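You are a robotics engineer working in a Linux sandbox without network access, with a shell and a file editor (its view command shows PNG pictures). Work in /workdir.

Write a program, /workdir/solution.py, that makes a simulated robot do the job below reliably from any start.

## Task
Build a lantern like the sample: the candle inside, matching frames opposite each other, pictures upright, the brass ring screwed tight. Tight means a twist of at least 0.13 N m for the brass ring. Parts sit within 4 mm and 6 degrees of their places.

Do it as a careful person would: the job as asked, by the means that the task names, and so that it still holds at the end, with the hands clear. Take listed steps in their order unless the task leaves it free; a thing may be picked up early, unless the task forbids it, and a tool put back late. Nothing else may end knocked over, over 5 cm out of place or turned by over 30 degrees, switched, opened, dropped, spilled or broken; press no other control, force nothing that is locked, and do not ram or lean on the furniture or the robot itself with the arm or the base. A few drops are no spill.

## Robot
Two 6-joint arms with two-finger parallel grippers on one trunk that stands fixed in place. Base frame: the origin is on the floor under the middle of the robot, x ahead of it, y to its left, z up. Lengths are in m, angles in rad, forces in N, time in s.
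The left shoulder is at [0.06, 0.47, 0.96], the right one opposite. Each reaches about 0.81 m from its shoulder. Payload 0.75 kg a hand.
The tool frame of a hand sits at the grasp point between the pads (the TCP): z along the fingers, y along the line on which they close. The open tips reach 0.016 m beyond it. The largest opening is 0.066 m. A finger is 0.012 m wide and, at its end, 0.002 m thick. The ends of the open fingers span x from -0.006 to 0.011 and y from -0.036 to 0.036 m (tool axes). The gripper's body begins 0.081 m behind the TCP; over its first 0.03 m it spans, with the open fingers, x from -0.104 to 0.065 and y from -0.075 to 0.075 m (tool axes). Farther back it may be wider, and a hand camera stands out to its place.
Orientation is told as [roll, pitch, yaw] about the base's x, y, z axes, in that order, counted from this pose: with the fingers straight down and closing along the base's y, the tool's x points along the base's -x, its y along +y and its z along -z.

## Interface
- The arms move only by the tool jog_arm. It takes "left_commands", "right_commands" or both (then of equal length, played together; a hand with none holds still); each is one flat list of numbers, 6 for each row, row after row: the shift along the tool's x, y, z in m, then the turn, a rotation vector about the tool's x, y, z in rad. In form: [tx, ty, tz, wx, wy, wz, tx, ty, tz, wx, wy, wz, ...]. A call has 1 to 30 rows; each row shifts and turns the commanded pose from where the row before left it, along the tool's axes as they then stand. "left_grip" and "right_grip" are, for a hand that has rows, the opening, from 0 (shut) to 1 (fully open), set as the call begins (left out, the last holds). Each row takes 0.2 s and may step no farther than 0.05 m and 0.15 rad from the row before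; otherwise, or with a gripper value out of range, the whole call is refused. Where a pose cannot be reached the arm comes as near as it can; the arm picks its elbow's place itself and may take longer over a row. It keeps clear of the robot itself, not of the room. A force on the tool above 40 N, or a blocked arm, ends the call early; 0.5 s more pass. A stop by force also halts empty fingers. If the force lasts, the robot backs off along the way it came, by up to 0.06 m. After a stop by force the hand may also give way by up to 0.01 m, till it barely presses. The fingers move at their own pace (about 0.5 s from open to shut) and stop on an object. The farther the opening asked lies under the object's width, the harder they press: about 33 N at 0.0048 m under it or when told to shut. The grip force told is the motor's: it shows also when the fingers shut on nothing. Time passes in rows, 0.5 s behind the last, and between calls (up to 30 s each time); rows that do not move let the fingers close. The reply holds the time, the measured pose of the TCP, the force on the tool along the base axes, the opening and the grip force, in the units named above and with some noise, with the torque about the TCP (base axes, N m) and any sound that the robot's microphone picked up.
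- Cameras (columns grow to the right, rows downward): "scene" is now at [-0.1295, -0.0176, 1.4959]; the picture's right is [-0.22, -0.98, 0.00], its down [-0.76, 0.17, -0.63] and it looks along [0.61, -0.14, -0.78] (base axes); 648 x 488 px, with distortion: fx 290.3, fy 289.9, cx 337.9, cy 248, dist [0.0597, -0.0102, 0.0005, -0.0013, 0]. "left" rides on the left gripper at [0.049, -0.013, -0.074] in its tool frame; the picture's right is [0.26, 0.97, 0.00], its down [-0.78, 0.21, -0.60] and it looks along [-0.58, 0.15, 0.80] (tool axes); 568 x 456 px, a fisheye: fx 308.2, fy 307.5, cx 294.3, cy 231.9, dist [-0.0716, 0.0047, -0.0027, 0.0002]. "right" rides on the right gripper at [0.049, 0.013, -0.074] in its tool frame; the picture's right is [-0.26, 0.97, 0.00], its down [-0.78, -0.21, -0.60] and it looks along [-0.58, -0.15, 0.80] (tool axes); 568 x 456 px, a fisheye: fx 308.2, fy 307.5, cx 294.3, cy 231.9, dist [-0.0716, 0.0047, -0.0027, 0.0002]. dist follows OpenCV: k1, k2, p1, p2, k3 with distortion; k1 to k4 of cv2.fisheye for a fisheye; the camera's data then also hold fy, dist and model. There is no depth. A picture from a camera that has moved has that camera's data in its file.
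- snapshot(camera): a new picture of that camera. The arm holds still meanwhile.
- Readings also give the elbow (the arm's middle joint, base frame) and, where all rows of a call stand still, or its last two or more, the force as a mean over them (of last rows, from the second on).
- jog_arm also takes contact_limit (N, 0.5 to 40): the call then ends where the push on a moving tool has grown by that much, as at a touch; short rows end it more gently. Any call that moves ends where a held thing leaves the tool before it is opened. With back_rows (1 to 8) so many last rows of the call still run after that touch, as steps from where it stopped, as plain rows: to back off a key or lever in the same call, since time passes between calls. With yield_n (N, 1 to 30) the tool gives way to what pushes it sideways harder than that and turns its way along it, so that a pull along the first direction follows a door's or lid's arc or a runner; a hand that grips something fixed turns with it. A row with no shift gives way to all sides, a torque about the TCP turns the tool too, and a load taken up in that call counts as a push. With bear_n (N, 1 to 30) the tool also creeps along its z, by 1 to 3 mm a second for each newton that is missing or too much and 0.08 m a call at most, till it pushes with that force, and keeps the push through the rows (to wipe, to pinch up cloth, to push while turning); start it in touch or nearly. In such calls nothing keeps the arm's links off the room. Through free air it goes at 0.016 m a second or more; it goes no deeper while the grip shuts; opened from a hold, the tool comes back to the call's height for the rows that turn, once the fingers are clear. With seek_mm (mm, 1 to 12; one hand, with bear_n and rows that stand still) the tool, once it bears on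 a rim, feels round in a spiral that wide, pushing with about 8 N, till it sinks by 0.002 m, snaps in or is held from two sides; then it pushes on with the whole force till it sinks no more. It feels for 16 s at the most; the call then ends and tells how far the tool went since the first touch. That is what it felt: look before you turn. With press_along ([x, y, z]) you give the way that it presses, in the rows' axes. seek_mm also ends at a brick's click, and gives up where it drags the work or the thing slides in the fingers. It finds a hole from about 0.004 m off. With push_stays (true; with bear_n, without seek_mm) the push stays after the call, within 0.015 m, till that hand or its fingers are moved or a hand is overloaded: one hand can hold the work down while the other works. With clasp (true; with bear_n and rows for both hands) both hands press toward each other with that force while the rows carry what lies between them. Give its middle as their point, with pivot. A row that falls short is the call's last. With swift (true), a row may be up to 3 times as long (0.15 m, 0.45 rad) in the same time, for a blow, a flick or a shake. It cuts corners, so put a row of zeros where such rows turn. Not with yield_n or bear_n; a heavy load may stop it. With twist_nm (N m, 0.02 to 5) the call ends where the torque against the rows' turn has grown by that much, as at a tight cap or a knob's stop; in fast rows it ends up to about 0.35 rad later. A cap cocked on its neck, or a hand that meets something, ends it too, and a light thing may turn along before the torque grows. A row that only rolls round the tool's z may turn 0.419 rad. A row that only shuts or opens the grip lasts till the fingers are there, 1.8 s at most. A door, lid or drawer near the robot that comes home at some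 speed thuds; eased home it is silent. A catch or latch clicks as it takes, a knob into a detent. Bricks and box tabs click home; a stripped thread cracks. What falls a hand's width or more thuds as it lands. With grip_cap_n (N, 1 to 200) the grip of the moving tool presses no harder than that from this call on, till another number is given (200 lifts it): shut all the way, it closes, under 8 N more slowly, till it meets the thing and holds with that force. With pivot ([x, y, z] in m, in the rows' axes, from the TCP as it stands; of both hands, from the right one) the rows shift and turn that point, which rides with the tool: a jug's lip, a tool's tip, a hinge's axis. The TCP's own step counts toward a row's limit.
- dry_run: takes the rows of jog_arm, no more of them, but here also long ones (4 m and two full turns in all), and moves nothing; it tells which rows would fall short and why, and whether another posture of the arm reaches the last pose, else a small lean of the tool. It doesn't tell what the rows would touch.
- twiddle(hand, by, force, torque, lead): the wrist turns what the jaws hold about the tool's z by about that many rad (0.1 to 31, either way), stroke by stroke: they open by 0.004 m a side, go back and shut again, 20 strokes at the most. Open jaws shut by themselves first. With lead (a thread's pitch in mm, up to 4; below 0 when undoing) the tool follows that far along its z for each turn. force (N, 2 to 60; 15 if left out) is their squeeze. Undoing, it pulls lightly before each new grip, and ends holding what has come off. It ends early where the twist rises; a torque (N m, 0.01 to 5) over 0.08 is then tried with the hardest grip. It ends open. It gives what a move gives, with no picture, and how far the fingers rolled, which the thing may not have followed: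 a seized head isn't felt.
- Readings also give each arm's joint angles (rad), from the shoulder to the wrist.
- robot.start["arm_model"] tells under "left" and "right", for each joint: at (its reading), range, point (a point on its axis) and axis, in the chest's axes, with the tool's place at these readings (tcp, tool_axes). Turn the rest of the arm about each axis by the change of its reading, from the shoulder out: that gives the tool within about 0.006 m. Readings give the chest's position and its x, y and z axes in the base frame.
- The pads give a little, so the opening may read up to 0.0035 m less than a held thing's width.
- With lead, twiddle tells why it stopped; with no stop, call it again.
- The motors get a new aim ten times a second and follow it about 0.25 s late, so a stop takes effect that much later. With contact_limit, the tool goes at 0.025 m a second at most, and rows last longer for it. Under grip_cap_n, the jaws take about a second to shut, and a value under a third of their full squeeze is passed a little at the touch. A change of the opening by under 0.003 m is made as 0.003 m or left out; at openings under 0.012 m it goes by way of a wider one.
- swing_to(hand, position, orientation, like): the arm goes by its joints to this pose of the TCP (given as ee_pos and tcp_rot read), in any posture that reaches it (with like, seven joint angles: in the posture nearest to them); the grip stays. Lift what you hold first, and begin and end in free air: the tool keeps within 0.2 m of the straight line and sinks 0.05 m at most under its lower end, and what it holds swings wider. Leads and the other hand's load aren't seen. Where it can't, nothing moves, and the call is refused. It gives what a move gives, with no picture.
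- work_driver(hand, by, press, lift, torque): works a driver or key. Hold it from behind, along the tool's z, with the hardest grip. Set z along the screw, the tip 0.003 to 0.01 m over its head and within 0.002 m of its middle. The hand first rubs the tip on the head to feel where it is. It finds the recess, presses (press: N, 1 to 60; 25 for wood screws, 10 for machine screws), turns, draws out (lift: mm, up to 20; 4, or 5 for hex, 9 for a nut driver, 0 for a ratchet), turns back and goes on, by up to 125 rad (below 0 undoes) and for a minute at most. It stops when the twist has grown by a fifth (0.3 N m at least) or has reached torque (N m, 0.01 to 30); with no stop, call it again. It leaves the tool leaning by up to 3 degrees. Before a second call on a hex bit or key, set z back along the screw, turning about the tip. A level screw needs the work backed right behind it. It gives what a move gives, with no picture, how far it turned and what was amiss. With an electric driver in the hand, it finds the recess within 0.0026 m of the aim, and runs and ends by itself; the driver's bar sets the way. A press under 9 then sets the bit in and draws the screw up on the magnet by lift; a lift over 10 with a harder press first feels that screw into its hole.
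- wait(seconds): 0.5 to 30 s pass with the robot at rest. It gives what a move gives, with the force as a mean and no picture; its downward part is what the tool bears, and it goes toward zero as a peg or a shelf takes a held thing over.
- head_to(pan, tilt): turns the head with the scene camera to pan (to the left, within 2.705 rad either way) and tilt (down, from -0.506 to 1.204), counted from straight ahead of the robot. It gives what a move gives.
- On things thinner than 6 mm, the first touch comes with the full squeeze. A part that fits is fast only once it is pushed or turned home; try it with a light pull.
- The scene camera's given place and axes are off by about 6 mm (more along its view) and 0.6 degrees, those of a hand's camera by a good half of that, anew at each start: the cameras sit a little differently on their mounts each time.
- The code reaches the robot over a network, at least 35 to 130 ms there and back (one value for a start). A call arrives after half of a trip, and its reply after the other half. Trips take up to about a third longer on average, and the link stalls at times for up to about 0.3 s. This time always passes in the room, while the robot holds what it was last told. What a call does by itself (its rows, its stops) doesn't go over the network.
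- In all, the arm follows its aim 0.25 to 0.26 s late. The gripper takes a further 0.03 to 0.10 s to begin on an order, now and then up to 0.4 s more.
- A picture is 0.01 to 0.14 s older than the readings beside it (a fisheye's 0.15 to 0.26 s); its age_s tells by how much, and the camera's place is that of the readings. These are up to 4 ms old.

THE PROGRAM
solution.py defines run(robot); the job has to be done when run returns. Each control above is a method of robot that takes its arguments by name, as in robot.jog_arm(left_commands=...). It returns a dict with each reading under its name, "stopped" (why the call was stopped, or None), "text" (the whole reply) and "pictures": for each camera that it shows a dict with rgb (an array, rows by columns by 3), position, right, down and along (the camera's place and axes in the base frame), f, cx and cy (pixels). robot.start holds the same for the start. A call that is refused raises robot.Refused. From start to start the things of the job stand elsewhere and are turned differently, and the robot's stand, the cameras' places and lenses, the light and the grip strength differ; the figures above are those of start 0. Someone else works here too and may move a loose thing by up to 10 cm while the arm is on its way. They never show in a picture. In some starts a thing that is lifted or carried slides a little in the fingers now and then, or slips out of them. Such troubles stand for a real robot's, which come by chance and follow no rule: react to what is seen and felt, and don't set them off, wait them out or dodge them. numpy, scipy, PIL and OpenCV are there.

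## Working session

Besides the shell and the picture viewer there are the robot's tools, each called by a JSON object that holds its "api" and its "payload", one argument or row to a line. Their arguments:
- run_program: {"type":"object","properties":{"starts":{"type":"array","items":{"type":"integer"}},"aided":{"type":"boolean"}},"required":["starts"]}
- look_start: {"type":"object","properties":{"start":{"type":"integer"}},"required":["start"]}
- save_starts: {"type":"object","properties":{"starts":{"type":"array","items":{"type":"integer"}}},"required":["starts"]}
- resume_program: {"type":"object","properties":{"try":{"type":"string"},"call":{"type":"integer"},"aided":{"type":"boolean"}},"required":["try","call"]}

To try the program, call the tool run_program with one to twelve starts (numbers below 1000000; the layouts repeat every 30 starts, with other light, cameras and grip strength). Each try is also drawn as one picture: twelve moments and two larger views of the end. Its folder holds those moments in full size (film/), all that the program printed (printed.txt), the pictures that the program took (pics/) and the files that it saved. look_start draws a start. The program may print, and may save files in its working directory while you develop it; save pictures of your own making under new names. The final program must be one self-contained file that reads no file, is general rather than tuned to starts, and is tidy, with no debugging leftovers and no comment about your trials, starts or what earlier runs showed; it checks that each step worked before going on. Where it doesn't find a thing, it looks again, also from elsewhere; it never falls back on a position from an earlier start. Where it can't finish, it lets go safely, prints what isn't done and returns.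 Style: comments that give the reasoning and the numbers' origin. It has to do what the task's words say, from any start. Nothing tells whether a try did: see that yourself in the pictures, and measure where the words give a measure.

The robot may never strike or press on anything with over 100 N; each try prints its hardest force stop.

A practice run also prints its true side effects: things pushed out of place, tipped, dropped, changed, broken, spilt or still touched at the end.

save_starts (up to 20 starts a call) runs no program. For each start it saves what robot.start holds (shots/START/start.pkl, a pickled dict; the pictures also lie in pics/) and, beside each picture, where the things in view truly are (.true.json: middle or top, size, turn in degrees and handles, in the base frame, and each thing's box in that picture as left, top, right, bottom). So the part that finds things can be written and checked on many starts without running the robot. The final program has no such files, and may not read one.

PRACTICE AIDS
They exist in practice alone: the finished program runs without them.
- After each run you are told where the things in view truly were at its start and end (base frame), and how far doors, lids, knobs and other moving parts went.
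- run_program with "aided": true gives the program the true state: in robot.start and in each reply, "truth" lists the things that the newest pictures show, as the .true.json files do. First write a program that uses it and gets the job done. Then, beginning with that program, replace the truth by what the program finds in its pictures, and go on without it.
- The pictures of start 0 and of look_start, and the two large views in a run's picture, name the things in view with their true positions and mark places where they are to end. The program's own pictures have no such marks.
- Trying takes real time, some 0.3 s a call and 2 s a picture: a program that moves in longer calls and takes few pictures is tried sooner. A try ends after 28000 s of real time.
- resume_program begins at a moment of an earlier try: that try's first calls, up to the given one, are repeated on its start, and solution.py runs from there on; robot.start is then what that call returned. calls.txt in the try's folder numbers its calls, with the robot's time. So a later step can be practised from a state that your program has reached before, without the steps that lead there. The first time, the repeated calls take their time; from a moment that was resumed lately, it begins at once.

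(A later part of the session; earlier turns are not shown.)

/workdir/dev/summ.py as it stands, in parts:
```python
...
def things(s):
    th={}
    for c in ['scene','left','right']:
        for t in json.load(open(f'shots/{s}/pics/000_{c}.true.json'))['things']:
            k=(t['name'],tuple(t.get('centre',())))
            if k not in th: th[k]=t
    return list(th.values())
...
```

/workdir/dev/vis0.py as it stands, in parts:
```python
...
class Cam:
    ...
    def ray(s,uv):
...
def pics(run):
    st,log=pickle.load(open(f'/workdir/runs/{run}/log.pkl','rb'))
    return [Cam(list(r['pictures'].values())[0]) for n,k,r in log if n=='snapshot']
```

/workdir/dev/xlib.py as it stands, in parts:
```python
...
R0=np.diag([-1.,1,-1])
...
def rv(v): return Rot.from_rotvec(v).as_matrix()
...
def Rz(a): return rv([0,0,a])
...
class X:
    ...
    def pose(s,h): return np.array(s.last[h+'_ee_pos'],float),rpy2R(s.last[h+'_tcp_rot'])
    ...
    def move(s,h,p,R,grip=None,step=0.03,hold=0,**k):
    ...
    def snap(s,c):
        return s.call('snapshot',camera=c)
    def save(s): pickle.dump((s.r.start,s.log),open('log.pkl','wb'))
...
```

```bash
cd /workdir/dev && for f in xlib.py xk.py vis0.py summ.py fit0.py m.py mont.py e4.py; do echo "=== $f"; cat $f; done
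```

```text
=== xlib.py
import numpy as np, pickle, cv2, time
from scipy.spatial.transform import Rotation as Rot
R0=np.diag([-1.,1,-1])
def rpy2R(r): return Rot.from_euler('xyz',r).as_matrix()@R0
def R2rpy(R): return Rot.from_matrix(R@R0.T).as_euler('xyz')
def rv(v): return Rot.from_rotvec(v).as_matrix()
def lg(R): return Rot.from_matrix(R).as_rotvec()
def Rz(a): return rv([0,0,a])
np.set_printoptions(precision=4,suppress=True,linewidth=160)
class X:
    def __init__(s,robot):
        s.r=robot; s.last=robot.start; s.log=[]
        s.cmd={h:s.pose(h) for h in('left','right')}
    def pose(s,h): return np.array(s.last[h+'_ee_pos'],float),rpy2R(s.last[h+'_tcp_rot'])
    def call(s,name,**k):
        r=getattr(s.r,name)(**k); 
        s.log.append((name,k,r)); r["cmd"]=dict(s.cmd)
        if 'left_ee_pos' in r: s.last=r
        return r
    def rows(s,h,p,R,step=0.03,rstep=0.12):
        p0,Ra=s.cmd[h]; w=lg(Ra.T@R)
        n=max(1,int(np.ceil(max(np.linalg.norm(p-p0)/step,np.linalg.norm(w)/rstep))))
        out=[];Rc=Ra
        for i in range(n):
            out.append(list(Rc.T@(p-p0)/n)+list(w/n)); Rc=Rc@rv(w/n)
        return out
    def move(s,h,p,R,grip=None,step=0.03,hold=0,**k):
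        p=np.array(p,float)
        rows=s.rows(h,p,R,step)+[[0]*6]*hold
        for i in range(0,len(rows),30):
            kk=dict(k); kk[h+'_commands']=[float(x) for r in rows[i:i+30] for x in r]
            if grip is not None: kk[h+'_grip']=grip
            r=s.call('jog_arm',**kk)
            if r['stopped']: print('STOPPED',r['stopped']); break
        s.cmd[h]=(p,R)
        q,Q=s.pose(h)
        print(h,'t',r['time_s'],'cmd',p,'err mm',(q-p)*1000,'rot deg',np.degrees(lg(Q@R.T)),'F',r[h+'_ft_force'],'pics',list(r.get('pictures',{})))
        return r
    def snap(s,c):
        return s.call('snapshot',camera=c)
    def save(s): pickle.dump((s.r.start,s.log),open('log.pkl','wb'))
def find(tr,name):
    tr=tr['things'] if isinstance(tr,dict) else tr
    return [t for t in tr if t['name']==name]
=== xk.py
J6=[0,1,3,4,5,6]
class Kin:
    def __init__(s,h):
        s.h=h; g=1 if h=='right' else -1
        s.pt=np.array([[0,0,0],[0,0,0],[.0595,0,.3],[.0595,0,.5],[.0595,0,.6],[.0595,0,.7]])+[.06,-g*.47,.9601]
        s.ax=np.array([[0,0,g],[0,1,0],[0,1,0],[0,0,g],[0,1,0],[0,0,g]],float); s.p0=np.array([.1195,-g*.47,1.7599])
    def fk(s,q,jac=False):
        R=np.eye(3);t=np.zeros(3);A=[];P=[]
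        for i in range(6):
            A.append(R@s.ax[i]);P.append(R@s.pt[i]+t)
            Q=rv(s.ax[i]*q[i]); t=t+R@(s.pt[i]-Q@s.pt[i]); R=R@Q
        p=R@s.p0+t
        if not jac: return p,R
        A=np.array(A);P=np.array(P)
        return p,R,np.vstack([np.cross(A,p-P).T,A.T])
    def ik(s,p,R,q):
        q=np.array(q,float)
        for _ in range(30):
            a,B,J=s.fk(q,True); e=np.r_[p-a,lg(R@B.T)]
            if abs(e).max()<1e-7: break
            d=np.linalg.solve(J.T@J+1e-7*np.eye(6),J.T@e); q+=d*min(1,.3/abs(d).max())
        return q
    def q(s,r): return s.ik(np.array(r[s.h+'_ee_pos']),rpy2R(r[s.h+'_tcp_rot']),np.array(r[s.h+'_joint angles'])[J6])
    def tau(s,r): return s.fk(s.q(r),True)[2].T@np.r_[r[s.h+'_ft_force'],r[s.h+'_ft_torque']]
=== vis0.py
import numpy as np, cv2, pickle
from scipy.spatial.transform import Rotation as Rot
from scipy.optimize import least_squares
np.set_printoptions(precision=4,suppress=True,linewidth=170)
def rv(v): return Rot.from_rotvec(v).as_matrix()
def lg(R): return Rot.from_matrix(R).as_rotvec()
class Cam:
    def __init__(s,p):
        s.p=p; s.rgb=p['rgb']; s.pos=np.array(p['position'],float)
        R=np.array([p['right'],p['down'],p['along']],float).T
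        u,_,v=np.linalg.svd(R); s.R=u@v
        s.k=np.array(p['dist'],float); s.fish=p['model']=='fisheye'
        s.f=np.array([p['f'],p['fy']]); s.c=np.array([p['cx'],p['cy']])
    def proj(s,P):
        P=np.atleast_2d(P); k=s.k
        if s.fish:
            r=np.hypot(P[:,0],P[:,1])+1e-12; t=np.arctan2(r,P[:,2]); t2=t*t
            d=t*(1+t2*(k[0]+t2*(k[1]+t2*(k[2]+t2*k[3]))))
            return P[:,:2]*(d/r)[:,None]*s.f+s.c
        x,y=P[:,0]/P[:,2],P[:,1]/P[:,2]; r2=x*x+y*y; g=1+r2*(k[0]+r2*(k[1]+r2*k[4]))
        return np.c_[x*g+2*k[2]*x*y+k[3]*(r2+2*x*x),y*g+k[2]*(r2+2*y*y)+2*k[3]*x*y]*s.f+s.c
    def ray(s,uv):
        uv=np.atleast_2d(uv).astype(float); m=(uv-s.c)/s.f; k=s.k
        if s.fish:
            d=np.hypot(*m.T)+1e-12; t=d.copy()
            for _ in range(12):
                t2=t*t; t=d/(1+t2*(k[0]+t2*(k[1]+t2*(k[2]+t2*k[3]))))
            return np.c_[m*(np.sin(t)/d)[:,None],np.cos(t)]
        x=cv2.undistortPoints(m[:,None],np.eye(3),k)[:,0]; x=np.c_[x,np.ones(len(x))]
        return x/np.linalg.norm(x,axis=1)[:,None]
    def w2c(s,P): return (np.atleast_2d(P)-s.pos)@s.R
def pics(run):
    st,log=pickle.load(open(f'/workdir/runs/{run}/log.pkl','rb'))
    return [Cam(list(r['pictures'].values())[0]) for n,k,r in log if n=='snapshot']
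=== summ.py
import json,pickle,numpy as np
def things(s):
    th={}
    for c in ['scene','left','right']:
        for t in json.load(open(f'shots/{s}/pics/000_{c}.true.json'))['things']:
            k=(t['name'],tuple(t.get('centre',())))
            if k not in th: th[k]=t
    return list(th.values())
if __name__=='__main__':
  names=set()
  for s in range(30):
    T=things(s)
    for t in T:
        if t['name'] not in names: names.add(t['name']); print(t)
  for n in ['brass ring','cream candle','lantern base','lantern parts tray','lantern roof','slotted board']:
    print(n)
    for s in range(30):
        for t in things(s):
            if t['name']==n: print('  ',s,t['centre'],t['yaw'],t['tilt'],t['foot_top_z'] if n=='brass ring' else '',end=';')
    print()
=== fit0.py
from kin0 import *
from scipy.ndimage import map_coordinates
def base_model(s=.0084,l=.0384,w=.0064,r=.0197,a=.068):
    E=[];c=.05
    for k in range(4):
        Rk=rv([0,0,k*np.pi/2])
        for cx,cy,hx,hy in((c,c,s,s),(0,c,l,w)):
            for sg in(-1,1):
                for t in np.linspace(-1,1,int(hx/.002))*(hx-.003): E.append((Rk@[cx+t,cy+sg*hy,0],Rk@[1,0,0],Rk@[0,sg,0],0))
                for t in np.linspace(-1,1,int(hy/.002))*(hy-.003): E.append((Rk@[cx+sg*hx,cy+t,0],Rk@[0,1,0],Rk@[sg,0,0],0))
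        for t in np.linspace(-.9,.9,20): E.append((Rk@[a,t*a,0],Rk@[0,1,0],Rk@[-1,0,0],1))
    for t in np.linspace(0,2*np.pi,40,endpoint=False):
        o=np.array([np.cos(t),np.sin(t),0]); E.append((r*o,np.cross([0,0,1],o),o,0))
    return [np.array([e[i] for e in E]) for i in range(4)]
def chans(c,gam=1.0):
    im=(c.rgb.astype(np.float32)/255)**gam*255
    return [cv2.GaussianBlur(g,(0,0),.6) for g in (im[...,0],im[...,0]-im[...,2])]
def measure(c,ch,M,R,t,rng,thr=3):
    P,D,O,K=M
    u=c.proj(P@R.T+t); d=c.proj((P+D*1e-4)@R.T+t)-u; d/=np.linalg.norm(d,axis=1)[:,None]; n=np.c_[-d[:,1],d[:,0]]
    n*=np.sign((n*(c.proj((P+O*1e-4)@R.T+t)-u)).sum(1))[:,None]
    o=np.arange(-rng-1,rng+1.01,.5); v=np.zeros((len(u),len(o)))
    for k,g in enumerate(ch):
        m=K==k
        for s in(-1,0,1):
            v[m]+=cv2.remap(g,(u[m,0,None]+n[m,0,None]*o+d[m,0,None]*s).astype(np.float32),(u[m,1,None]+n[m,1,None]*o+d[m,1,None]*s).astype(np.float32),cv2.INTER_CUBIC)/3
    g=v[:,2:]-v[:,:-2]; o=o[1:-1]; i=g[:,1:-1].argmax(1)+1; a=np.arange(len(u))
    g0,g1,g2=g[a,i-1],g[a,i],g[a,i+1]; ok=(g1>thr)&(g1>=g0)&(g1>=g2)
    off=o[i]+.25*(g0-g2)/np.minimum(g0-2*g1+g2,-1e-6)
    return u+n*off[:,None],n,ok
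def fit(c,ch,M,R,t,rngs):
    for rng in rngs:
        m,n,ok=measure(c,ch,M,R,t,rng); P=M[0][ok];m=m[ok];n=n[ok]
        for it in range(5):
            X=P@R.T; u=c.proj(X+t); r=((u-m)*n).sum(1)
            G=np.stack([((c.proj(X+t+e*1e-5)-u)*n).sum(1)/1e-5 for e in np.eye(3)],1)
            J=np.c_[np.cross(X,G),G]; w=1/(1+(r/max(.4,rng/4/(1+it)))**2)
            x=-np.linalg.solve(J.T@(J*w[:,None])+np.diag([100]*3+[1e3]*3),J.T@(w*r)); R=rv(x[:3])@R;t=t+x[3:]
    return R,t,(abs(r)<.7).sum()/len(ok),np.median(abs(r))
def coarse(c,ch,M,R,t,span=40):
    P,D,O,K=M; best=None
    gx=cv2.Sobel(cv2.GaussianBlur(ch[0],(0,0),1.5),cv2.CV_32F,1,0); gy=cv2.Sobel(cv2.GaussianBlur(ch[0],(0,0),1.5),cv2.CV_32F,0,1)
    sh=np.mgrid[-span:span+1:2,-span:span+1:2].reshape(2,-1).T; m=K==0
    for a in np.radians([-6,-3,0,3,6]):
        Ra=R@rv([0,0,a]); u=c.proj(P[m]@Ra.T+t); n=c.proj((P+O*1e-4)[m]@Ra.T+t)-u; n/=np.linalg.norm(n,axis=1)[:,None]
        U=np.round(u[None]+sh[:,None]).astype(int); U[...,0]=U[...,0].clip(0,567);U[...,1]=U[...,1].clip(0,455)
        s=np.clip(gx[U[...,1],U[...,0]]*n[:,0]+gy[U[...,1],U[...,0]]*n[:,1],-40,40).mean(1)
        if best is None or s.max()>best[0]: best=(s.max(),Ra,sh[s.argmax()])
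    _,R,s=best
    return R,c.ray(c.proj(t)+s)[0]*np.linalg.norm(t)
=== m.py
#!/usr/bin/env python3
# usage: m.py out cols scale files...
import sys,cv2,os
sys.path.insert(0,'/workdir/dev')
from mont import mont
out,cols,sc=sys.argv[1],int(sys.argv[2]),float(sys.argv[3])
ims=[]
for f in sys.argv[4:]:
    im=cv2.imread(f); im=cv2.resize(im,None,fx=sc,fy=sc,interpolation=cv2.INTER_CUBIC if sc>1 else cv2.INTER_AREA)
    cv2.putText(im,os.path.basename(f)[:-4],(3,14),0,0.5,(0,255,255),1); ims.append(im)
cv2.imwrite(out,mont(ims,cols))
=== mont.py
import sys,pickle,numpy as np,cv2
def mont(ims,cols):
    h=max(i.shape[0] for i in ims);w=max(i.shape[1] for i in ims)
    rows=(len(ims)+cols-1)//cols
    o=np.zeros((rows*h,cols*w,3),np.uint8)
    for k,i in enumerate(ims):
        o[(k//cols)*h:(k//cols)*h+i.shape[0],(k%cols)*w:(k%cols)*w+i.shape[1]]=i
    return o
if __name__=='__main__':
  for a in range(0,30,15):
    ims=[]
    for s in range(a,a+15):
        st=pickle.load(open(f'shots/{s}/start.pkl','rb'))
        im=st['pictures']['scene']['rgb'][110:350,100:560,::-1].copy()
        cv2.putText(im,str(s),(5,20),0,0.7,(0,255,255),2)
        ims.append(im)
    cv2.imwrite(f'tmp/m{a}.png',mont(ims,3))
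=== e4.py
def run(robot):
    x=X(robot); h='right'; K=Kin(h)
    try:
        x.move('left',[0.3,0.3,1.02],R0)
        p0=np.array([0.40,-0.12,0.90])
        r=x.call('swing_to',hand=h,position=list(p0),orientation=[0,0,0])
        x.cmd[h]=(p0,R0)
        q0=K.ik(p0,R0,K.q(r))
        def show(tag,r):
            p,R=x.pose(h)
            print('@',tag,r['time_s'],((p-p0)*1000).round(1),(lg(R@R0.T)*1000).round(0),((K.q(r)-q0)*1000).round(0),r['right_ft_force'],r['right_ft_torque'])
        def jog(rows,**k): return x.call('jog_arm',right_commands=[float(v) for w in rows for v in w],**k)
        for i in range(4): show('wait',x.call('wait',seconds=1))
        for i in range(10): show('zero',jog([[0]*6]))
        for i in range(4): show('zero10',jog([[0]*6]*10))
        for i in range(6):
            jog([[0,0,-.01,0,0,0]]*4); show('desc',jog([[0,0,.004,0,0,0]]*10+[[0]*6]*2))
        for i in range(6):
            jog([[0,0,-.01,0,0,0]]*4); show('fast',jog([[0,0,.02,0,0,0]]*2+[[0]*6]*2))
        for i in range(16): show('z1',jog([[0,0,.001,0,0,0]]))
        for i in range(10): show('z3',jog([[0,0,.001,0,0,0]]*3))
    finally: x.save()
```

View /workdir/start0/pics/000_scene.png

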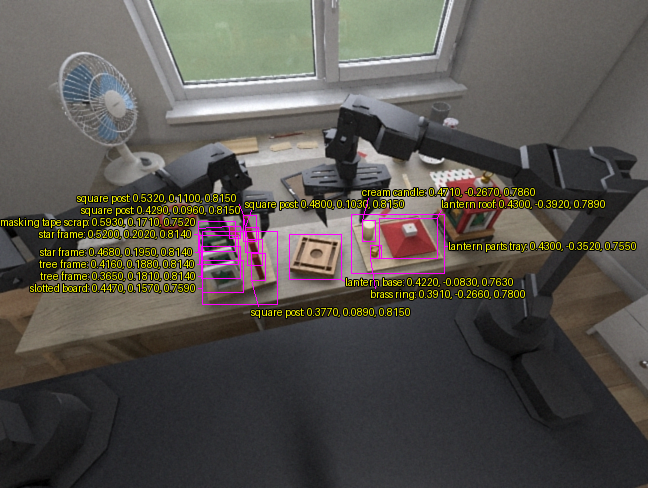

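```bash
cd /workdir && ls runs/*/pics | head -100; cat dev/e1.py; python3 -c "
import sys; sys.path.insert(0,'dev')
from summ import things
for t in things(0): print(t)
"
```

```text
runs/003_start0/pics:
000_left.json
000_left.png
000_right.json
000_right.png
000_scene.json
000_scene.png
003_right.json
003_right.png
006_right.json
006_right.png
008_right.json
008_right.png
010_right.json
010_right.png
014_right.json
014_right.png
016_right.json
016_right.png
018_right.json
018_right.png
020_right.json
020_right.png
024_right.json
024_right.png
026_left.json
026_left.png
029_left.json
029_left.png
031_left.json
031_left.png
033_scene.json
033_scene.png

runs/004_start0/pics:
000_left.json
000_left.png
000_right.json
000_right.png
000_scene.json
000_scene.png
004_left.json
004_left.png
012_left.json
012_left.png
015_left.json
015_left.png
018_left.json
018_left.png
022_left.json
022_left.png
025_left.json
025_left.png
029_left.json
029_left.png
032_left.json
032_left.png
035_left.json
035_left.png
039_left.json
039_left.png
042_left.json
042_left.png
046_left.json
046_left.png
049_left.json
049_left.png
052_left.json
052_left.png
056_left.json
056_left.png
059_left.json
059_left.png
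063_left.json
063_left.png
066_left.json
066_left.png
069_left.json
069_left.png
073_left.json
073_left.png
076_left.json
076_left.png
080_left.json
080_left.png
083_left.json
083_left.png
086_left.json
086_left.png
090_left.json
090_left.png
093_left.json
093_left.png
097_left.json
097_left.png
100_left.json
100_left.png
103_left.json
103_left.png
107_left.json
def run(robot):
    x=X(robot)
    try:
        tr=robot.start['truth']
        print(type(tr), tr if isinstance(tr,list) else tr.keys())
        b=np.array([0.422,-0.083,0.776])
        r=x.move('left',[0.35,0.25,1.02],R0); print(r['text']); print(r.keys())
        r=x.move('right',b+[0,0,0.15],R0); r=x.snap('right'); print(r['text']); print(r.keys()); print(r['truth'])
        x.move('right',b+[0,0,0.08],R0); x.snap('right')
        x.move('right',b+[-0.03,0,0.04],R0); x.snap('right')
        x.move('right',b+[0.02,0,0.08],rv([0,0.5,0])@R0); x.snap('right')
        x.move('right',b+[0,0,0.15],R0)
        x.move('right',[0.37,-0.266,0.87],R0); x.snap('right')
        x.move('right',[0.36,-0.266,0.83],R0); x.snap('right')
        x.move('right',[0.40,-0.39,0.87],R0); x.snap('right')
        x.move('right',[0.43,-0.39,0.86],rv([0,0.4,0])@R0); x.snap('right')
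        x.move('right',[0.43,-0.39,0.95],R0)
        x.move('right',[0.43,-0.48,0.93],Rz(-1.0)@rv([0,-0.5,0])@R0); x.snap('right')
        x.move('left',[0.37,0.09,0.91],R0); x.snap('left')
        x.move('left',[0.34,0.18,0.91],R0); x.snap('left')
        x.move('left',[0.44,0.14,0.93],rv([0,0.4,0])@R0); x.snap('left')
        x.call('head_to',pan=-0.6,tilt=0.8); x.snap('scene')
    finally: x.save()
{'name': 'lantern base', 'centre': [0.422, -0.083, 0.763], 'size': [0.136, 0.136, 0.026], 'yaw': 156.0, 'tilt': 0, 'foot_top_z': [0.75, 0.776], 'box': [289, 234, 341, 279]}
{'name': 'square post', 'centre': [0.377, 0.089, 0.815], 'size': [0.016, 0.016, 0.116], 'yaw': -82.0, 'tilt': 0, 'foot_top_z': [0.757, 0.873], 'box': [251, 253, 265, 280]}
{'name': 'tree frame', 'centre': [0.365, 0.181, 0.814], 'size': [0.076, 0.012, 0.114], 'yaw': -82.0, 'tilt': 0, 'foot_top_z': [0.757, 0.871], 'box': [202, 260, 243, 292]}
{'name': 'square post', 'centre': [0.429, 0.096, 0.815], 'size': [0.016, 0.016, 0.116], 'yaw': -82.0, 'tilt': 0, 'foot_top_z': [0.757, 0.873], 'box': [247, 239, 262, 265]}
{'name': 'tree frame', 'centre': [0.416, 0.188, 0.814], 'size': [0.076, 0.012, 0.114], 'yaw': -82.0, 'tilt': 0, 'foot_top_z': [0.757, 0.871], 'box': [201, 246, 240, 278]}
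{'name': 'square post', 'centre': [0.48, 0.103, 0.815], 'size': [0.016, 0.016, 0.116], 'yaw': -82.0, 'tilt': 0, 'foot_top_z': [0.757, 0.873], 'box': [245, 227, 258, 252]}
{'name': 'star frame', 'centre': [0.468, 0.195, 0.814], 'size': [0.076, 0.012, 0.114], 'yaw': -82.0, 'tilt': 0, 'foot_top_z': [0.757, 0.871], 'box': [199, 235, 238, 264]}
{'name': 'square post', 'centre': [0.532, 0.11, 0.815], 'size': [0.016, 0.016, 0.116], 'yaw': -82.0, 'tilt': 0, 'foot_top_z': [0.757, 0.873], 'box': [243, 215, 256, 241]}
{'name': 'star frame', 'centre': [0.52, 0.202, 0.814], 'size': [0.076, 0.012, 0.114], 'yaw': -82.0, 'tilt': 0, 'foot_top_z': [0.757, 0.871], 'box': [198, 221, 235, 251]}
{'name': 'cream candle', 'centre': [0.471, -0.267, 0.786], 'size': [0.038, 0.038, 0.06], 'yaw': -91.0, 'tilt': 0, 'foot_top_z': [0.756, 0.816], 'box': [362, 220, 375, 241]}
{'name': 'lantern roof', 'centre': [0.43, -0.392, 0.789], 'size': [0.146, 0.146, 0.066], 'yaw': -91.0, 'tilt': 0, 'foot_top_z': [0.756, 0.822], 'box': [379, 218, 437, 258]}
{'name': 'brass ring', 'centre': [0.391, -0.266, 0.78], 'size': [0.038, 0.024, 0.048], 'yaw': -91.0, 'tilt': 0, 'foot_top_z': [0.756, 0.804], 'box': [370, 245, 381, 258]}
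{'name': 'slotted board', 'centre': [0.447, 0.157, 0.759], 'size': [0.19, 0.21, 0.018], 'yaw': -82.0, 'tilt': 0, 'foot_top_z': [0.75, 0.768], 'box': [202, 231, 277, 304]}
{'name': 'masking tape scrap', 'centre': [0.593, 0.171, 0.752], 'size': [0.062, 0.02, 0.001], 'yaw': -155.0, 'tilt': 0, 'foot_top_z': [0.749, 0.755], 'box': [229, 226, 240, 238]}
{'name': 'lantern parts tray', 'centre': [0.43, -0.352, 0.755], 'size': [0.25, 0.2, 0.01], 'yaw': -91.0, 'tilt': 0, 'foot_top_z': [0.75, 0.76], 'box': [351, 214, 444, 273]}
```

```bash
cd /workdir && python3 dev/m.py tmp/a.png 3 1 runs/003_start0/pics/{006,010,014,016,018,020,024}_right.png runs/003_start0/pics/{026,029}_left.png
```

```text
(no output)
```

View /workdir/tmp/a.png

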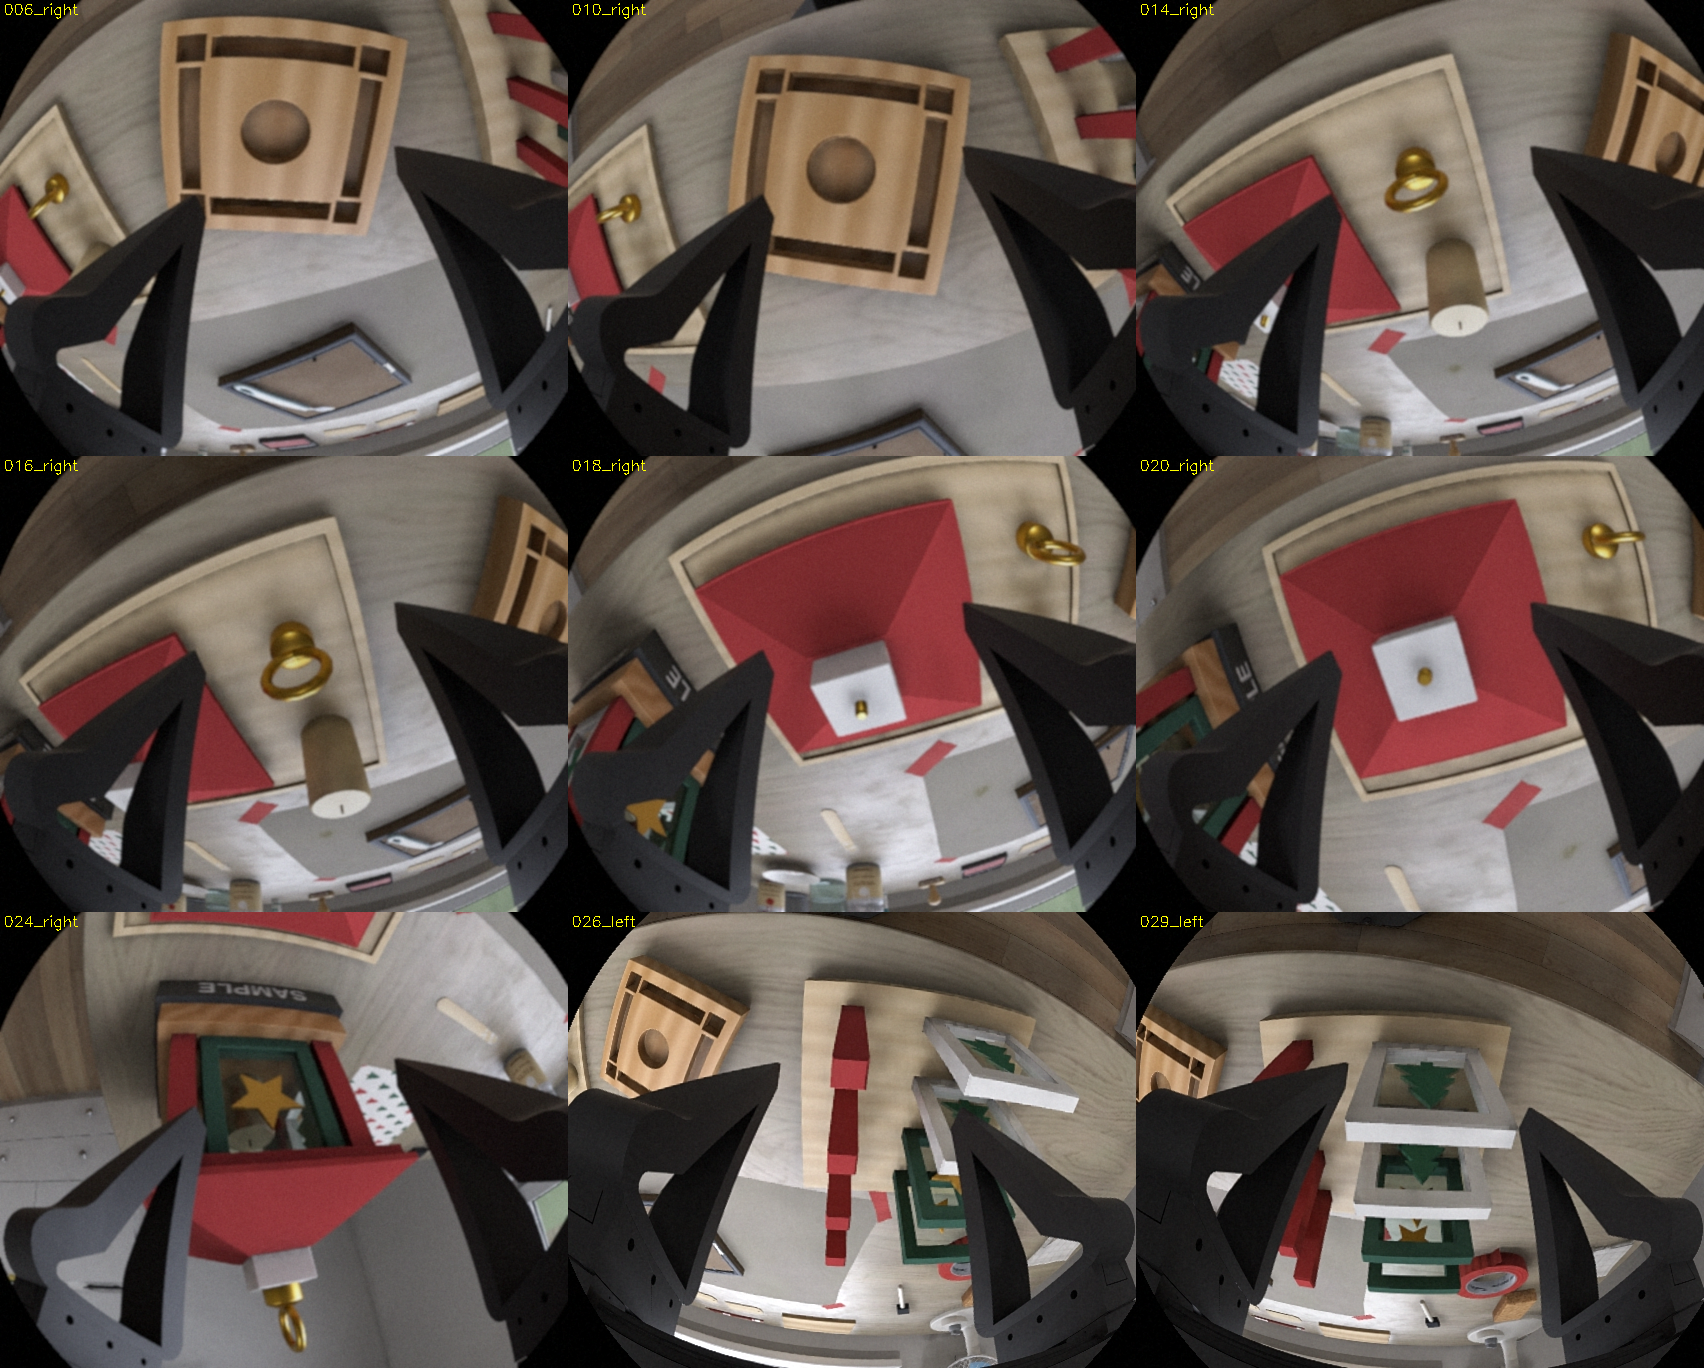

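```bash
cd /workdir/dev && cat > ../tmp/t.py <<'E'
import sys; sys.path.insert(0,'/workdir/dev')
from vis0 import *
C=pics('003_start0')
def hit(c,uv,z):
    d=c.R@c.ray(uv)[0]; return c.pos+d*(z-c.pos[2])/d[2]
# 018 -> index 6, 020 -> 7
print(len(C))
print(hit(C[6],[861-568,712-456],0.822),hit(C[7],[1425-1136,678-456],0.822))
for uv in ([1372,625],[1455,617],[1477,700],[1400,721]): print(hit(C[7],[uv[0]-1136,uv[1]-456],0.812))
print('ring',hit(C[4],[1417-1136,207],0.804),hit(C[5],[297,699-456],0.804))
print('base',hit(C[1],[275,131],0.776),hit(C[3],[841-568,170],0.776))
E
python3 ../tmp/t.py; cat ../runs/003_start0/printed.txt | grep -v '^\[' | cut -c1-220 | head -60
```

```text
13
[ 0.429  -0.3996  0.822 ] [ 0.4302 -0.3932  0.822 ]
[ 0.4043 -0.4114  0.812 ]
[ 0.4096 -0.3759  0.812 ]
[ 0.4478 -0.3745  0.812 ]
[ 0.4504 -0.4113  0.812 ]
ring [ 0.3872 -0.2759  0.804 ] [ 0.3844 -0.2683  0.804 ]
base [ 0.4215 -0.0906  0.776 ] [ 0.4173 -0.0959  0.776 ]
<class 'list'> [{'name': 'lantern base', 'centre': [0.422, -0.083, 0.763], 'size': [0.136, 0.136, 0.026], 'yaw': 156.0, 'tilt': 0, 'foot_top_z': [0.75, 0.776]}, {'name': 'square post', 'centre': [0.377, 0.089, 0.815], 's
left t 1.8 cmd [0.35 0.25 1.02] err mm [ 1.7 -2.4 -5.4] rot deg [0.5146 1.0891 0.1097] F [6.1, -4.9, 1.4] pics []
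time_s: 1.8
left_ee_pos: [0.3517, 0.2476, 1.0146]
left_tcp_rot: [0.009, 0.019, 0.002]
left_ft_force: [6.1, -4.9, 1.4]
left_ft_torque: [0.15, 0.11, 0.03]
left_gripper_width: 0.0659
left_finger_force: 0.1
left_joint angles: [0.649, 0.047, 0.0, 1.665, 0.005, 1.45, 0.649]
left_elbow: [0.119, 0.4249, 1.257]
right_ee_pos: [0.2611, -0.1268, 1.0896]
right_tcp_rot: [-0.01, 0.005, 0.002]
right_ft_force: [0.9, 1.1, 0.2]
right_ft_torque: [0.01, 0.06, 0.0]
right_gripper_width: 0.0659
right_finger_force: 0.0
right_joint angles: [1.042, 0.147, 0.0, 1.285, -0.002, 1.721, 1.04]
right_elbow: [0.1119, -0.3811, 1.2481]
left joints allow a turn about the tool's z of: [3.665, -2.269]
chest position: [-0.0, 0.0, 0.9601]
chest axes: [[1.0, 0.0, 0.0], [0.0, 1.0, 0.0], [0.0, 0.0, 1.0]]
head pan, tilt: [-0.223, 0.894]
dict_keys(['stopped', 'text', 'time_s', 'left_ee_pos', 'left_tcp_rot', 'left_ft_force', 'left_ft_torque', 'left_gripper_width', 'left_finger_force', 'left_joint angles', 'left_elbow', 'right_ee_pos', 'right_tcp_rot', 'ri
right t 3.9 cmd [ 0.422 -0.083  0.926] err mm [-5.3  0.6  2.4] rot deg [-0.1709  0.4015 -0.2859] F [-7.2, -8.2, -1.0] pics []
taken
dict_keys(['stopped', 'text', 'taken', 'truth', 'pictures'])
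right t 5.1 cmd [ 0.422 -0.083  0.856] err mm [1.  2.  7.7] rot deg [ 0.4579 -0.173  -0.2858] F [1.3, 0.8, 3.0] pics []
right t 6.2 cmd [ 0.392 -0.083  0.816] err mm [3.  2.3 3.8] rot deg [ 0.1719 -0.0002 -0.1146] F [1.7, 2.9, 2.2] pics []
right t 7.9 cmd [ 0.442 -0.083  0.856] err mm [-7.2  3.  -0.7] rot deg [ 0.5743 -4.1811  0.0045] F [-4.9, -4.5, 0.6] pics []
right t 9.5 cmd [ 0.422 -0.083  0.926] err mm [-11.4  -1.4 -25. ] rot deg [-1.4896 -1.6042 -0.0209] F [5.5, 7.5, -0.9] pics []
right t 11.6 cmd [ 0.37  -0.266  0.87 ] err mm [ -7.4   3.5 -19.2] rot deg [-0.5156 -2.4064 -0.0108] F [5.7, 4.2, -0.9] pics []
right t 12.6 cmd [ 0.36  -0.266  0.83 ] err mm [-2.8  3.3 -5.2] rot deg [ 0.9086 -3.8979 -0.1979] F [1.4, 0.9, 3.5] pics []
right t 14.2 cmd [ 0.4  -0.39  0.87] err mm [-12.1   2.3 -18.3] rot deg [ 0.2292 -2.0053  0.004 ] F [0.4, 0.3, -4.4] pics []
right t 15.6 cmd [ 0.43 -0.39  0.86] err mm [-8.9  3.8 -5. ] rot deg [ 0.6524 -4.009   0.0409] F [-7.5, -0.7, -0.6] pics []
right t 17.1 cmd [ 0.43 -0.39  0.95] err mm [-13.   -0.3 -14.3] rot deg [ 0.6856 -1.8914 -0.1032] F [7.8, 0.9, 0.1] pics []
right t 19.6 cmd [ 0.43 -0.48  0.93] err mm [-8.1  2.3 -6.3] rot deg [ 1.2697 -3.9196  0.0554] F [2.9, 0.0, 2.2] pics []
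left t 21.7 cmd [0.37 0.09 0.91] err mm [2.8 1.1 5. ] rot deg [-0.5158 -0.1141 -0.1151] F [-5.6, 6.5, -0.8] pics []
left t 23.1 cmd [0.34 0.18 0.91] err mm [-1.2 -1.7 -8.5] rot deg [ 0.6302  0.9167 -0.005 ] F [5.2, -6.0, -1.5] pics []
left t 24.5 cmd [0.44 0.14 0.93] err mm [-0.8 -0.7  2.3] rot deg [-0.6369 -0.7432 -0.0228] F [-9.7, 6.5, -2.7] pics []
```

```bash
cd /workdir/dev && cat > e5.py <<'E'
def run(robot):
    x=X(robot); h='right'
    def goto(h,p,R,n=3,**k):
        p=np.array(p,float); c=p.copy(); Rc=R
        x.move(h,c,Rc,hold=1,**k)
        for i in range(n):
            a,A=x.pose(h)
            if np.linalg.norm(a-p)<0.002: break
            c=c+(p-a); Rc=R@A.T@Rc
            x.move(h,c,Rc,hold=1)
    try:
        x.move('left',[0.3,0.3,1.02],R0)
        cap=np.array([0.429,-0.395,0.802])
        goto(h,cap+[0,0,.06],R0); x.snap('right')
        goto(h,cap,R0); x.snap('right')
        c=x.cmd[h][0]
        r=x.move(h,c,R0,grip=0,hold=3); print(r['right_gripper_width'],r['right_finger_force'])
        x.move(h,c+[0,0,.2],R0); x.snap('right')
        Rs=rv([1.1,0,0])@R0
        x.move(h,[0.40,-0.15,1.06],Rs,hold=2); x.snap('right'); x.snap('scene')
        Rl=rv([-1.3,0,0])@Rz(np.pi/2*0)@R0
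        x.move('left',[0.36,0.10,1.02],Rl,hold=2); x.snap('left')
        x.move('left',[0.34,0.03,1.02],Rl,hold=2); x.snap('left')
        x.move('left',[0.34,0.03,0.98],rv([-1.5,0,0])@R0,hold=2); x.snap('left'); x.snap('right')
        x.move('left',[0.36,0.10,1.02],Rl,hold=2)
        x.move('left',[0.3,0.3,1.02],R0)
        x.move(h,c+[0,0,.2],R0)
        x.move(h,c+[0,0,.02],R0)
        x.move(h,c,R0,hold=2)
        x.move(h,c,R0,grip=1,hold=3)
        x.move(h,c+[0,0,.12],R0)
        # base
        b=np.array([0.420,-0.091,0.776]); a=np.radians(156-180)
        Rb=Rz(a)@R0; g=b+Rz(a)@[0,-0.031,-0.008]
        goto(h,g+[0,0,.08],Rb,grip=0.6); x.snap('right')
        goto(h,g+[0,0,.02],Rb); x.snap('right')
        goto(h,g,Rb); x.snap('right')
        c,Rc=x.cmd[h]
        r=x.move(h,c,Rc,grip=0,hold=3); print(r['right_gripper_width'],r['right_finger_force'])
        x.move(h,c+[-0.04,0.0,0.0],Rc,hold=2,step=.01); x.snap('right')
        x.move(h,c+[-0.06,-0.05,0.0],Rz(0.7)@Rc,hold=2,step=.01); x.snap('right')
        c,Rc=x.cmd[h]
        x.move(h,c,Rc,grip=.6,hold=3)
        x.move(h,c+[0,0,.15],Rc); x.snap('right')
    finally: x.save()
E
cat xlib.py xk.py e5.py > ../solution.py
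```

```text
(no output)
```

{"api": "run_program", "payload": {
  "starts": [0]
}}

```text
start 0: the program ran to its end; ended at 57 s after 50 calls; force stops 1, the hardest at 42 N; side effects: none; picture: runs/007_start0/film.png
truly, at the start (base frame, m): lantern base middle [0.422, -0.083, 0.763], turned 156.0 degrees; square post middle [0.377, 0.089, 0.815], turned -82.0 degrees; tree frame middle [0.365, 0.181, 0.814], turned -82.0 degrees; square post middle [0.429, 0.096, 0.815], turned -82.0 degrees; tree frame middle [0.416, 0.188, 0.814], turned -82.0 degrees; square post middle [0.48, 0.103, 0.815], turned -82.0 degrees; star frame middle [0.468, 0.195, 0.814], turned -82.0 degrees; square post middle [0.532, 0.11, 0.815], turned -82.0 degrees; star frame middle [0.52, 0.202, 0.814], turned -82.0 degrees; cream candle middle [0.471, -0.267, 0.786], turned -91.0 degrees; lantern roof middle [0.43, -0.392, 0.789], turned -91.0 degrees; brass ring middle [0.391, -0.266, 0.78], turned -91.0 degrees; slotted board middle [0.447, 0.157, 0.759], turned -82.0 degrees; masking tape scrap middle [0.593, 0.171, 0.752], turned -155.0 degrees; lantern parts tray middle [0.43, -0.352, 0.755], turned -91.0 degrees
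truly, at the end (base frame, m): lantern base middle [0.344, -0.125, 0.763], turned -169.0 degrees; square post middle [0.377, 0.089, 0.815], turned -82.0 degrees; tree frame middle [0.365, 0.181, 0.814], turned -82.0 degrees; square post middle [0.429, 0.096, 0.815], turned -82.0 degrees; tree frame middle [0.416, 0.188, 0.814], turned -82.0 degrees; square post middle [0.48, 0.103, 0.815], turned -82.0 degrees; star frame middle [0.468, 0.195, 0.814], turned -82.0 degrees; square post middle [0.532, 0.11, 0.815], turned -82.0 degrees; star frame middle [0.52, 0.202, 0.814], turned -82.0 degrees; cream candle middle [0.472, -0.267, 0.786], turned -91.0 degrees; lantern roof middle [0.426, -0.4, 0.789], turned -93.0 degrees; brass ring middle [0.392, -0.266, 0.78], turned -91.0 degrees; lantern parts tray middle [0.431, -0.352, 0.755], turned -91.0 degrees; slotted board middle [0.447, 0.157, 0.759], turned -82.0 degrees; masking tape scrap middle [0.576, -0.368, 0.751], turned 131.0 degrees; masking tape scrap middle [0.593, 0.171, 0.752], turned -155.0 degrees
3, -0.2, -3.5] pics []
right t 34.3 cmd [ 0.425  -0.3996  0.8127] err mm [1.7 3.1 3.5] rot deg [ 0.974  -0.2865  0.0024] F [0.1, -1.3, 5.1] pics []
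right t 35.5 cmd [ 0.425  -0.3996  0.7927] err mm [ 5.2  4.9 18. ] rot deg [ 1.0901 -1.5459  0.1293] F [-8.5, -3.5, 32.4] pics []
right t 37.0 cmd [ 0.425  -0.3996  0.7927] err mm [ 6.7 14.5 19.1] rot deg [ 1.6041 -2.1771  0.0305] F [-6.4, 5.2, 30.1] pics []
right t 38.4 cmd [ 0.425  -0.3996  0.9127] err mm [ -3.6   1.6 -13.1] rot deg [ 0.401   2.0053 -0.007 ] F [-1.0, 0.3, -3.5] pics []
right t 41.1 cmd [ 0.4074 -0.1193  0.848 ] err mm [-2.8912 -0.7801  2.3   ] rot deg [ 0.2736  0.1918 -0.0074] F [-6.5, -7.2, 0.2] pics []
right t 42.1 cmd [ 0.4103 -0.1185  0.8457] err mm [-3.5823  0.6398  2.6   ] rot deg [ 0.5471  0.3836 -0.0147] F [-6.7, -6.7, 0.7] pics []
right t 43.3 cmd [ 0.4074 -0.1193  0.788 ] err mm [1.3088 3.7199 6.3   ] rot deg [ 0.6281 -0.2797 -0.0069] F [1.7, 1.7, 3.0] pics []
right t 44.3 cmd [ 0.4061 -0.123   0.7817] err mm [0.9177 4.8398 6.9   ] rot deg [ 1.0411 -0.3382 -0.015 ] F [2.1, 3.8, 4.7] pics []
right t 45.3 cmd [ 0.4074 -0.1193  0.768 ] err mm [ 1.5088  5.2199 12.6   ] rot deg [ 1.1637 -0.7676  0.1104] F [-0.5, 0.8, 8.4] pics []
right t 46.3 cmd [ 0.4059 -0.1245  0.7554] err mm [ 3.7177 10.8398 24.1   ] rot deg [ 2.2986 -1.5955 -0.1788] F [-6.8, -5.1, 21.5] pics []
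right t 47.3 cmd [ 0.4037 -0.1302  0.7439] err mm [ 6.1265 16.4597 35.6   ] rot deg [ 3.3286 -2.2407 -0.4731] F [-10.0, -7.1, 29.1] pics []
STOPPED stopped in row 2 (right hand): the force on the tool passed its limit at 42 N (the readings are from after the stop); the commanded pose is now the measured one
right t 48.4 cmd [ 0.4013 -0.1358  0.7324] err mm [ 8.0353 22.2796 46.9   ] rot deg [ 4.2777 -2.7868 -0.7654] F [-2.5, -3.3, 1.1] pics []
right t 50.0 cmd [ 0.4013 -0.1358  0.7324] err mm [ 9.3353 22.0796 47.2   ] rot deg [ 4.3787 -2.9938 -0.2431] F [2.2, 1.4, 2.7] pics []
0.025 32.7
right t 51.8 cmd [ 0.3613 -0.1358  0.7324] err mm [18.4353 20.2796 47.5   ] rot deg [ 4.8899 -3.9448 -0.8996] F [12.2, 6.4, 3.6] pics []
right t 54.0 cmd [ 0.3413 -0.1858  0.7324] err mm [11.0353 33.9796 47.7   ] rot deg [ 5.948  -3.9024 -0.8634] F [5.0, 12.3, 6.8] pics []
right t 55.4 cmd [ 0.3413 -0.1858  0.7324] err mm [11.0353 32.3796 47.8   ] rot deg [ 5.9221 -3.7834 -0.6964] F [3.3, 8.6, 4.7] pics []
right t 57.2 cmd [ 0.3413 -0.1858  0.8824] err mm [-3.8647 10.1796 26.2   ] rot deg [ 3.3586 -2.1441 -0.9324] F [-0.8, -0.7, -4.2] pics []
```

```bash
cd /workdir && head -32 runs/007_start0/printed.txt; python3 dev/m.py tmp/a.png 4 0.85 $(ls runs/007_start0/pics/*.png | tail -n +4)
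```

```text
left t 2.2 cmd [0.3  0.3  1.02] err mm [ 1.5 -1.9 -3.5] rot deg [-0.1138  0.5158 -0.1714] F [5.1, -4.0, 1.2] pics []
right t 5.5 cmd [ 0.429 -0.395  0.862] err mm [-4.6  5.2  1.8] rot deg [ 0.63   -0.2298 -0.1133] F [1.0, 0.9, 2.6] pics []
right t 6.5 cmd [ 0.4336 -0.4002  0.8602] err mm [-7.   3.9 -0.9] rot deg [ 0.8017  0.2852 -0.2319] F [-6.9, -2.0, 0.4] pics []
right t 7.4 cmd [ 0.436  -0.3989  0.8629] err mm [-5.2  2.  -1.3] rot deg [ 0.8027  0.4011 -0.169 ] F [-5.6, -1.0, 0.4] pics []
right t 8.4 cmd [ 0.4342 -0.397   0.8633] err mm [-3.1  1.9 -1.5] rot deg [0.8029 0.4015 0.0045] F [-0.1, -1.0, 1.2] pics []
right t 9.8 cmd [ 0.429 -0.395  0.802] err mm [1.8 4.3 4.6] rot deg [ 0.6866 -0.6313 -0.1681] F [1.4, 0.7, 6.8] pics []
right t 10.8 cmd [ 0.4272 -0.3993  0.7974] err mm [3.1 5.8 7.6] rot deg [ 0.9778 -1.1431  0.2357] F [2.2, -1.3, 7.5] pics []
right t 11.7 cmd [ 0.4259 -0.4008  0.7944] err mm [4.  4.6 9.3] rot deg [ 1.0308 -1.4338  0.4066] F [0.2, -0.1, 12.6] pics []
right t 12.7 cmd [ 0.425  -0.3996  0.7927] err mm [ 4.9  3.3 10.9] rot deg [ 1.0874 -1.7215  0.5768] F [-2.6, -1.6, 13.8] pics []
right t 14.1 cmd [ 0.425  -0.3996  0.7927] err mm [ 7.1  4.4 15.9] rot deg [ 0.6941 -1.8883  0.4124] F [-1.3, 0.0, 32.6] pics []
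0.0416 33.2
right t 16.1 cmd [ 0.425  -0.3996  0.9927] err mm [ -2.8   0.7 -14.2] rot deg [ 0.401   2.2345 -0.0078] F [0.8, -0.5, -6.4] pics []
right t 19.1 cmd [ 0.4  -0.15  1.06] err mm [ 3.1 -3.   2.5] rot deg [-0.1146 -0.2865 -0.0003] F [-0.2, 0.3, 0.4] pics []
left t 22.4 cmd [0.36 0.1  1.02] err mm [0.7 1.2 5.6] rot deg [-0.4006 -0.5161  0.1128] F [-2.1, 1.0, 0.8] pics []
left t 24.1 cmd [0.34 0.03 1.02] err mm [-4.   3.9  3.6] rot deg [-0.2873 -0.5152 -0.1732] F [-3.9, 4.9, 0.2] pics []
left t 25.5 cmd [0.34 0.03 0.98] err mm [-1.2 -1.1  7.8] rot deg [-0.5743 -0.6864 -0.2326] F [0.9, -0.8, 2.8] pics []
left t 27.2 cmd [0.36 0.1  1.02] err mm [ 0.6 -1.  -8.3] rot deg [ 0.1158  1.2031 -0.1158] F [2.9, -1.6, -3.3] pics []
left t 30.0 cmd [0.3  0.3  1.02] err mm [ 1.  -1.8 -3.3] rot deg [-0.5744  0.5715  0.2893] F [3.0, -1.5, -2.6] pics []
right t 32.5 cmd [ 0.425  -0.3996  0.9927] err mm [-2.7  0.4 -1.7] rot deg [1.2022 0.518  0.2238] F [-4.3, -0.2, -3.5] pics []
right t 34.3 cmd [ 0.425  -0.3996  0.8127] err mm [1.7 3.1 3.5] rot deg [ 0.974  -0.2865  0.0024] F [0.1, -1.3, 5.1] pics []
right t 35.5 cmd [ 0.425  -0.3996  0.7927] err mm [ 5.2  4.9 18. ] rot deg [ 1.0901 -1.5459  0.1293] F [-8.5, -3.5, 32.4] pics []
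right t 37.0 cmd [ 0.425  -0.3996  0.7927] err mm [ 6.7 14.5 19.1] rot deg [ 1.6041 -2.1771  0.0305] F [-6.4, 5.2, 30.1] pics []
right t 38.4 cmd [ 0.425  -0.3996  0.9127] err mm [ -3.6   1.6 -13.1] rot deg [ 0.401   2.0053 -0.007 ] F [-1.0, 0.3, -3.5] pics []
right t 41.1 cmd [ 0.4074 -0.1193  0.848 ] err mm [-2.8912 -0.7801  2.3   ] rot deg [ 0.2736  0.1918 -0.0074] F [-6.5, -7.2, 0.2] pics []
right t 42.1 cmd [ 0.4103 -0.1185  0.8457] err mm [-3.5823  0.6398  2.6   ] rot deg [ 0.5471  0.3836 -0.0147] F [-6.7, -6.7, 0.7] pics []
right t 43.3 cmd [ 0.4074 -0.1193  0.788 ] err mm [1.3088 3.7199 6.3   ] rot deg [ 0.6281 -0.2797 -0.0069] F [1.7, 1.7, 3.0] pics []
right t 44.3 cmd [ 0.4061 -0.123   0.7817] err mm [0.9177 4.8398 6.9   ] rot deg [ 1.0411 -0.3382 -0.015 ] F [2.1, 3.8, 4.7] pics []
right t 45.3 cmd [ 0.4074 -0.1193  0.768 ] err mm [ 1.5088  5.2199 12.6   ] rot deg [ 1.1637 -0.7676  0.1104] F [-0.5, 0.8, 8.4] pics []
right t 46.3 cmd [ 0.4059 -0.1245  0.7554] err mm [ 3.7177 10.8398 24.1   ] rot deg [ 2.2986 -1.5955 -0.1788] F [-6.8, -5.1, 21.5] pics []
right t 47.3 cmd [ 0.4037 -0.1302  0.7439] err mm [ 6.1265 16.4597 35.6   ] rot deg [ 3.3286 -2.2407 -0.4731] F [-10.0, -7.1, 29.1] pics []
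STOPPED stopped in row 2 (right hand): the force on the tool passed its limit at 42 N (the readings are from after the stop); the commanded pose is now the measured one
right t 48.4 cmd [ 0.4013 -0.1358  0.7324] err mm [ 8.0353 22.2796 46.9   ] rot deg [ 4.2777 -2.7868 -0.7654] F [-2.5, -3.3, 1.1] pics []
```

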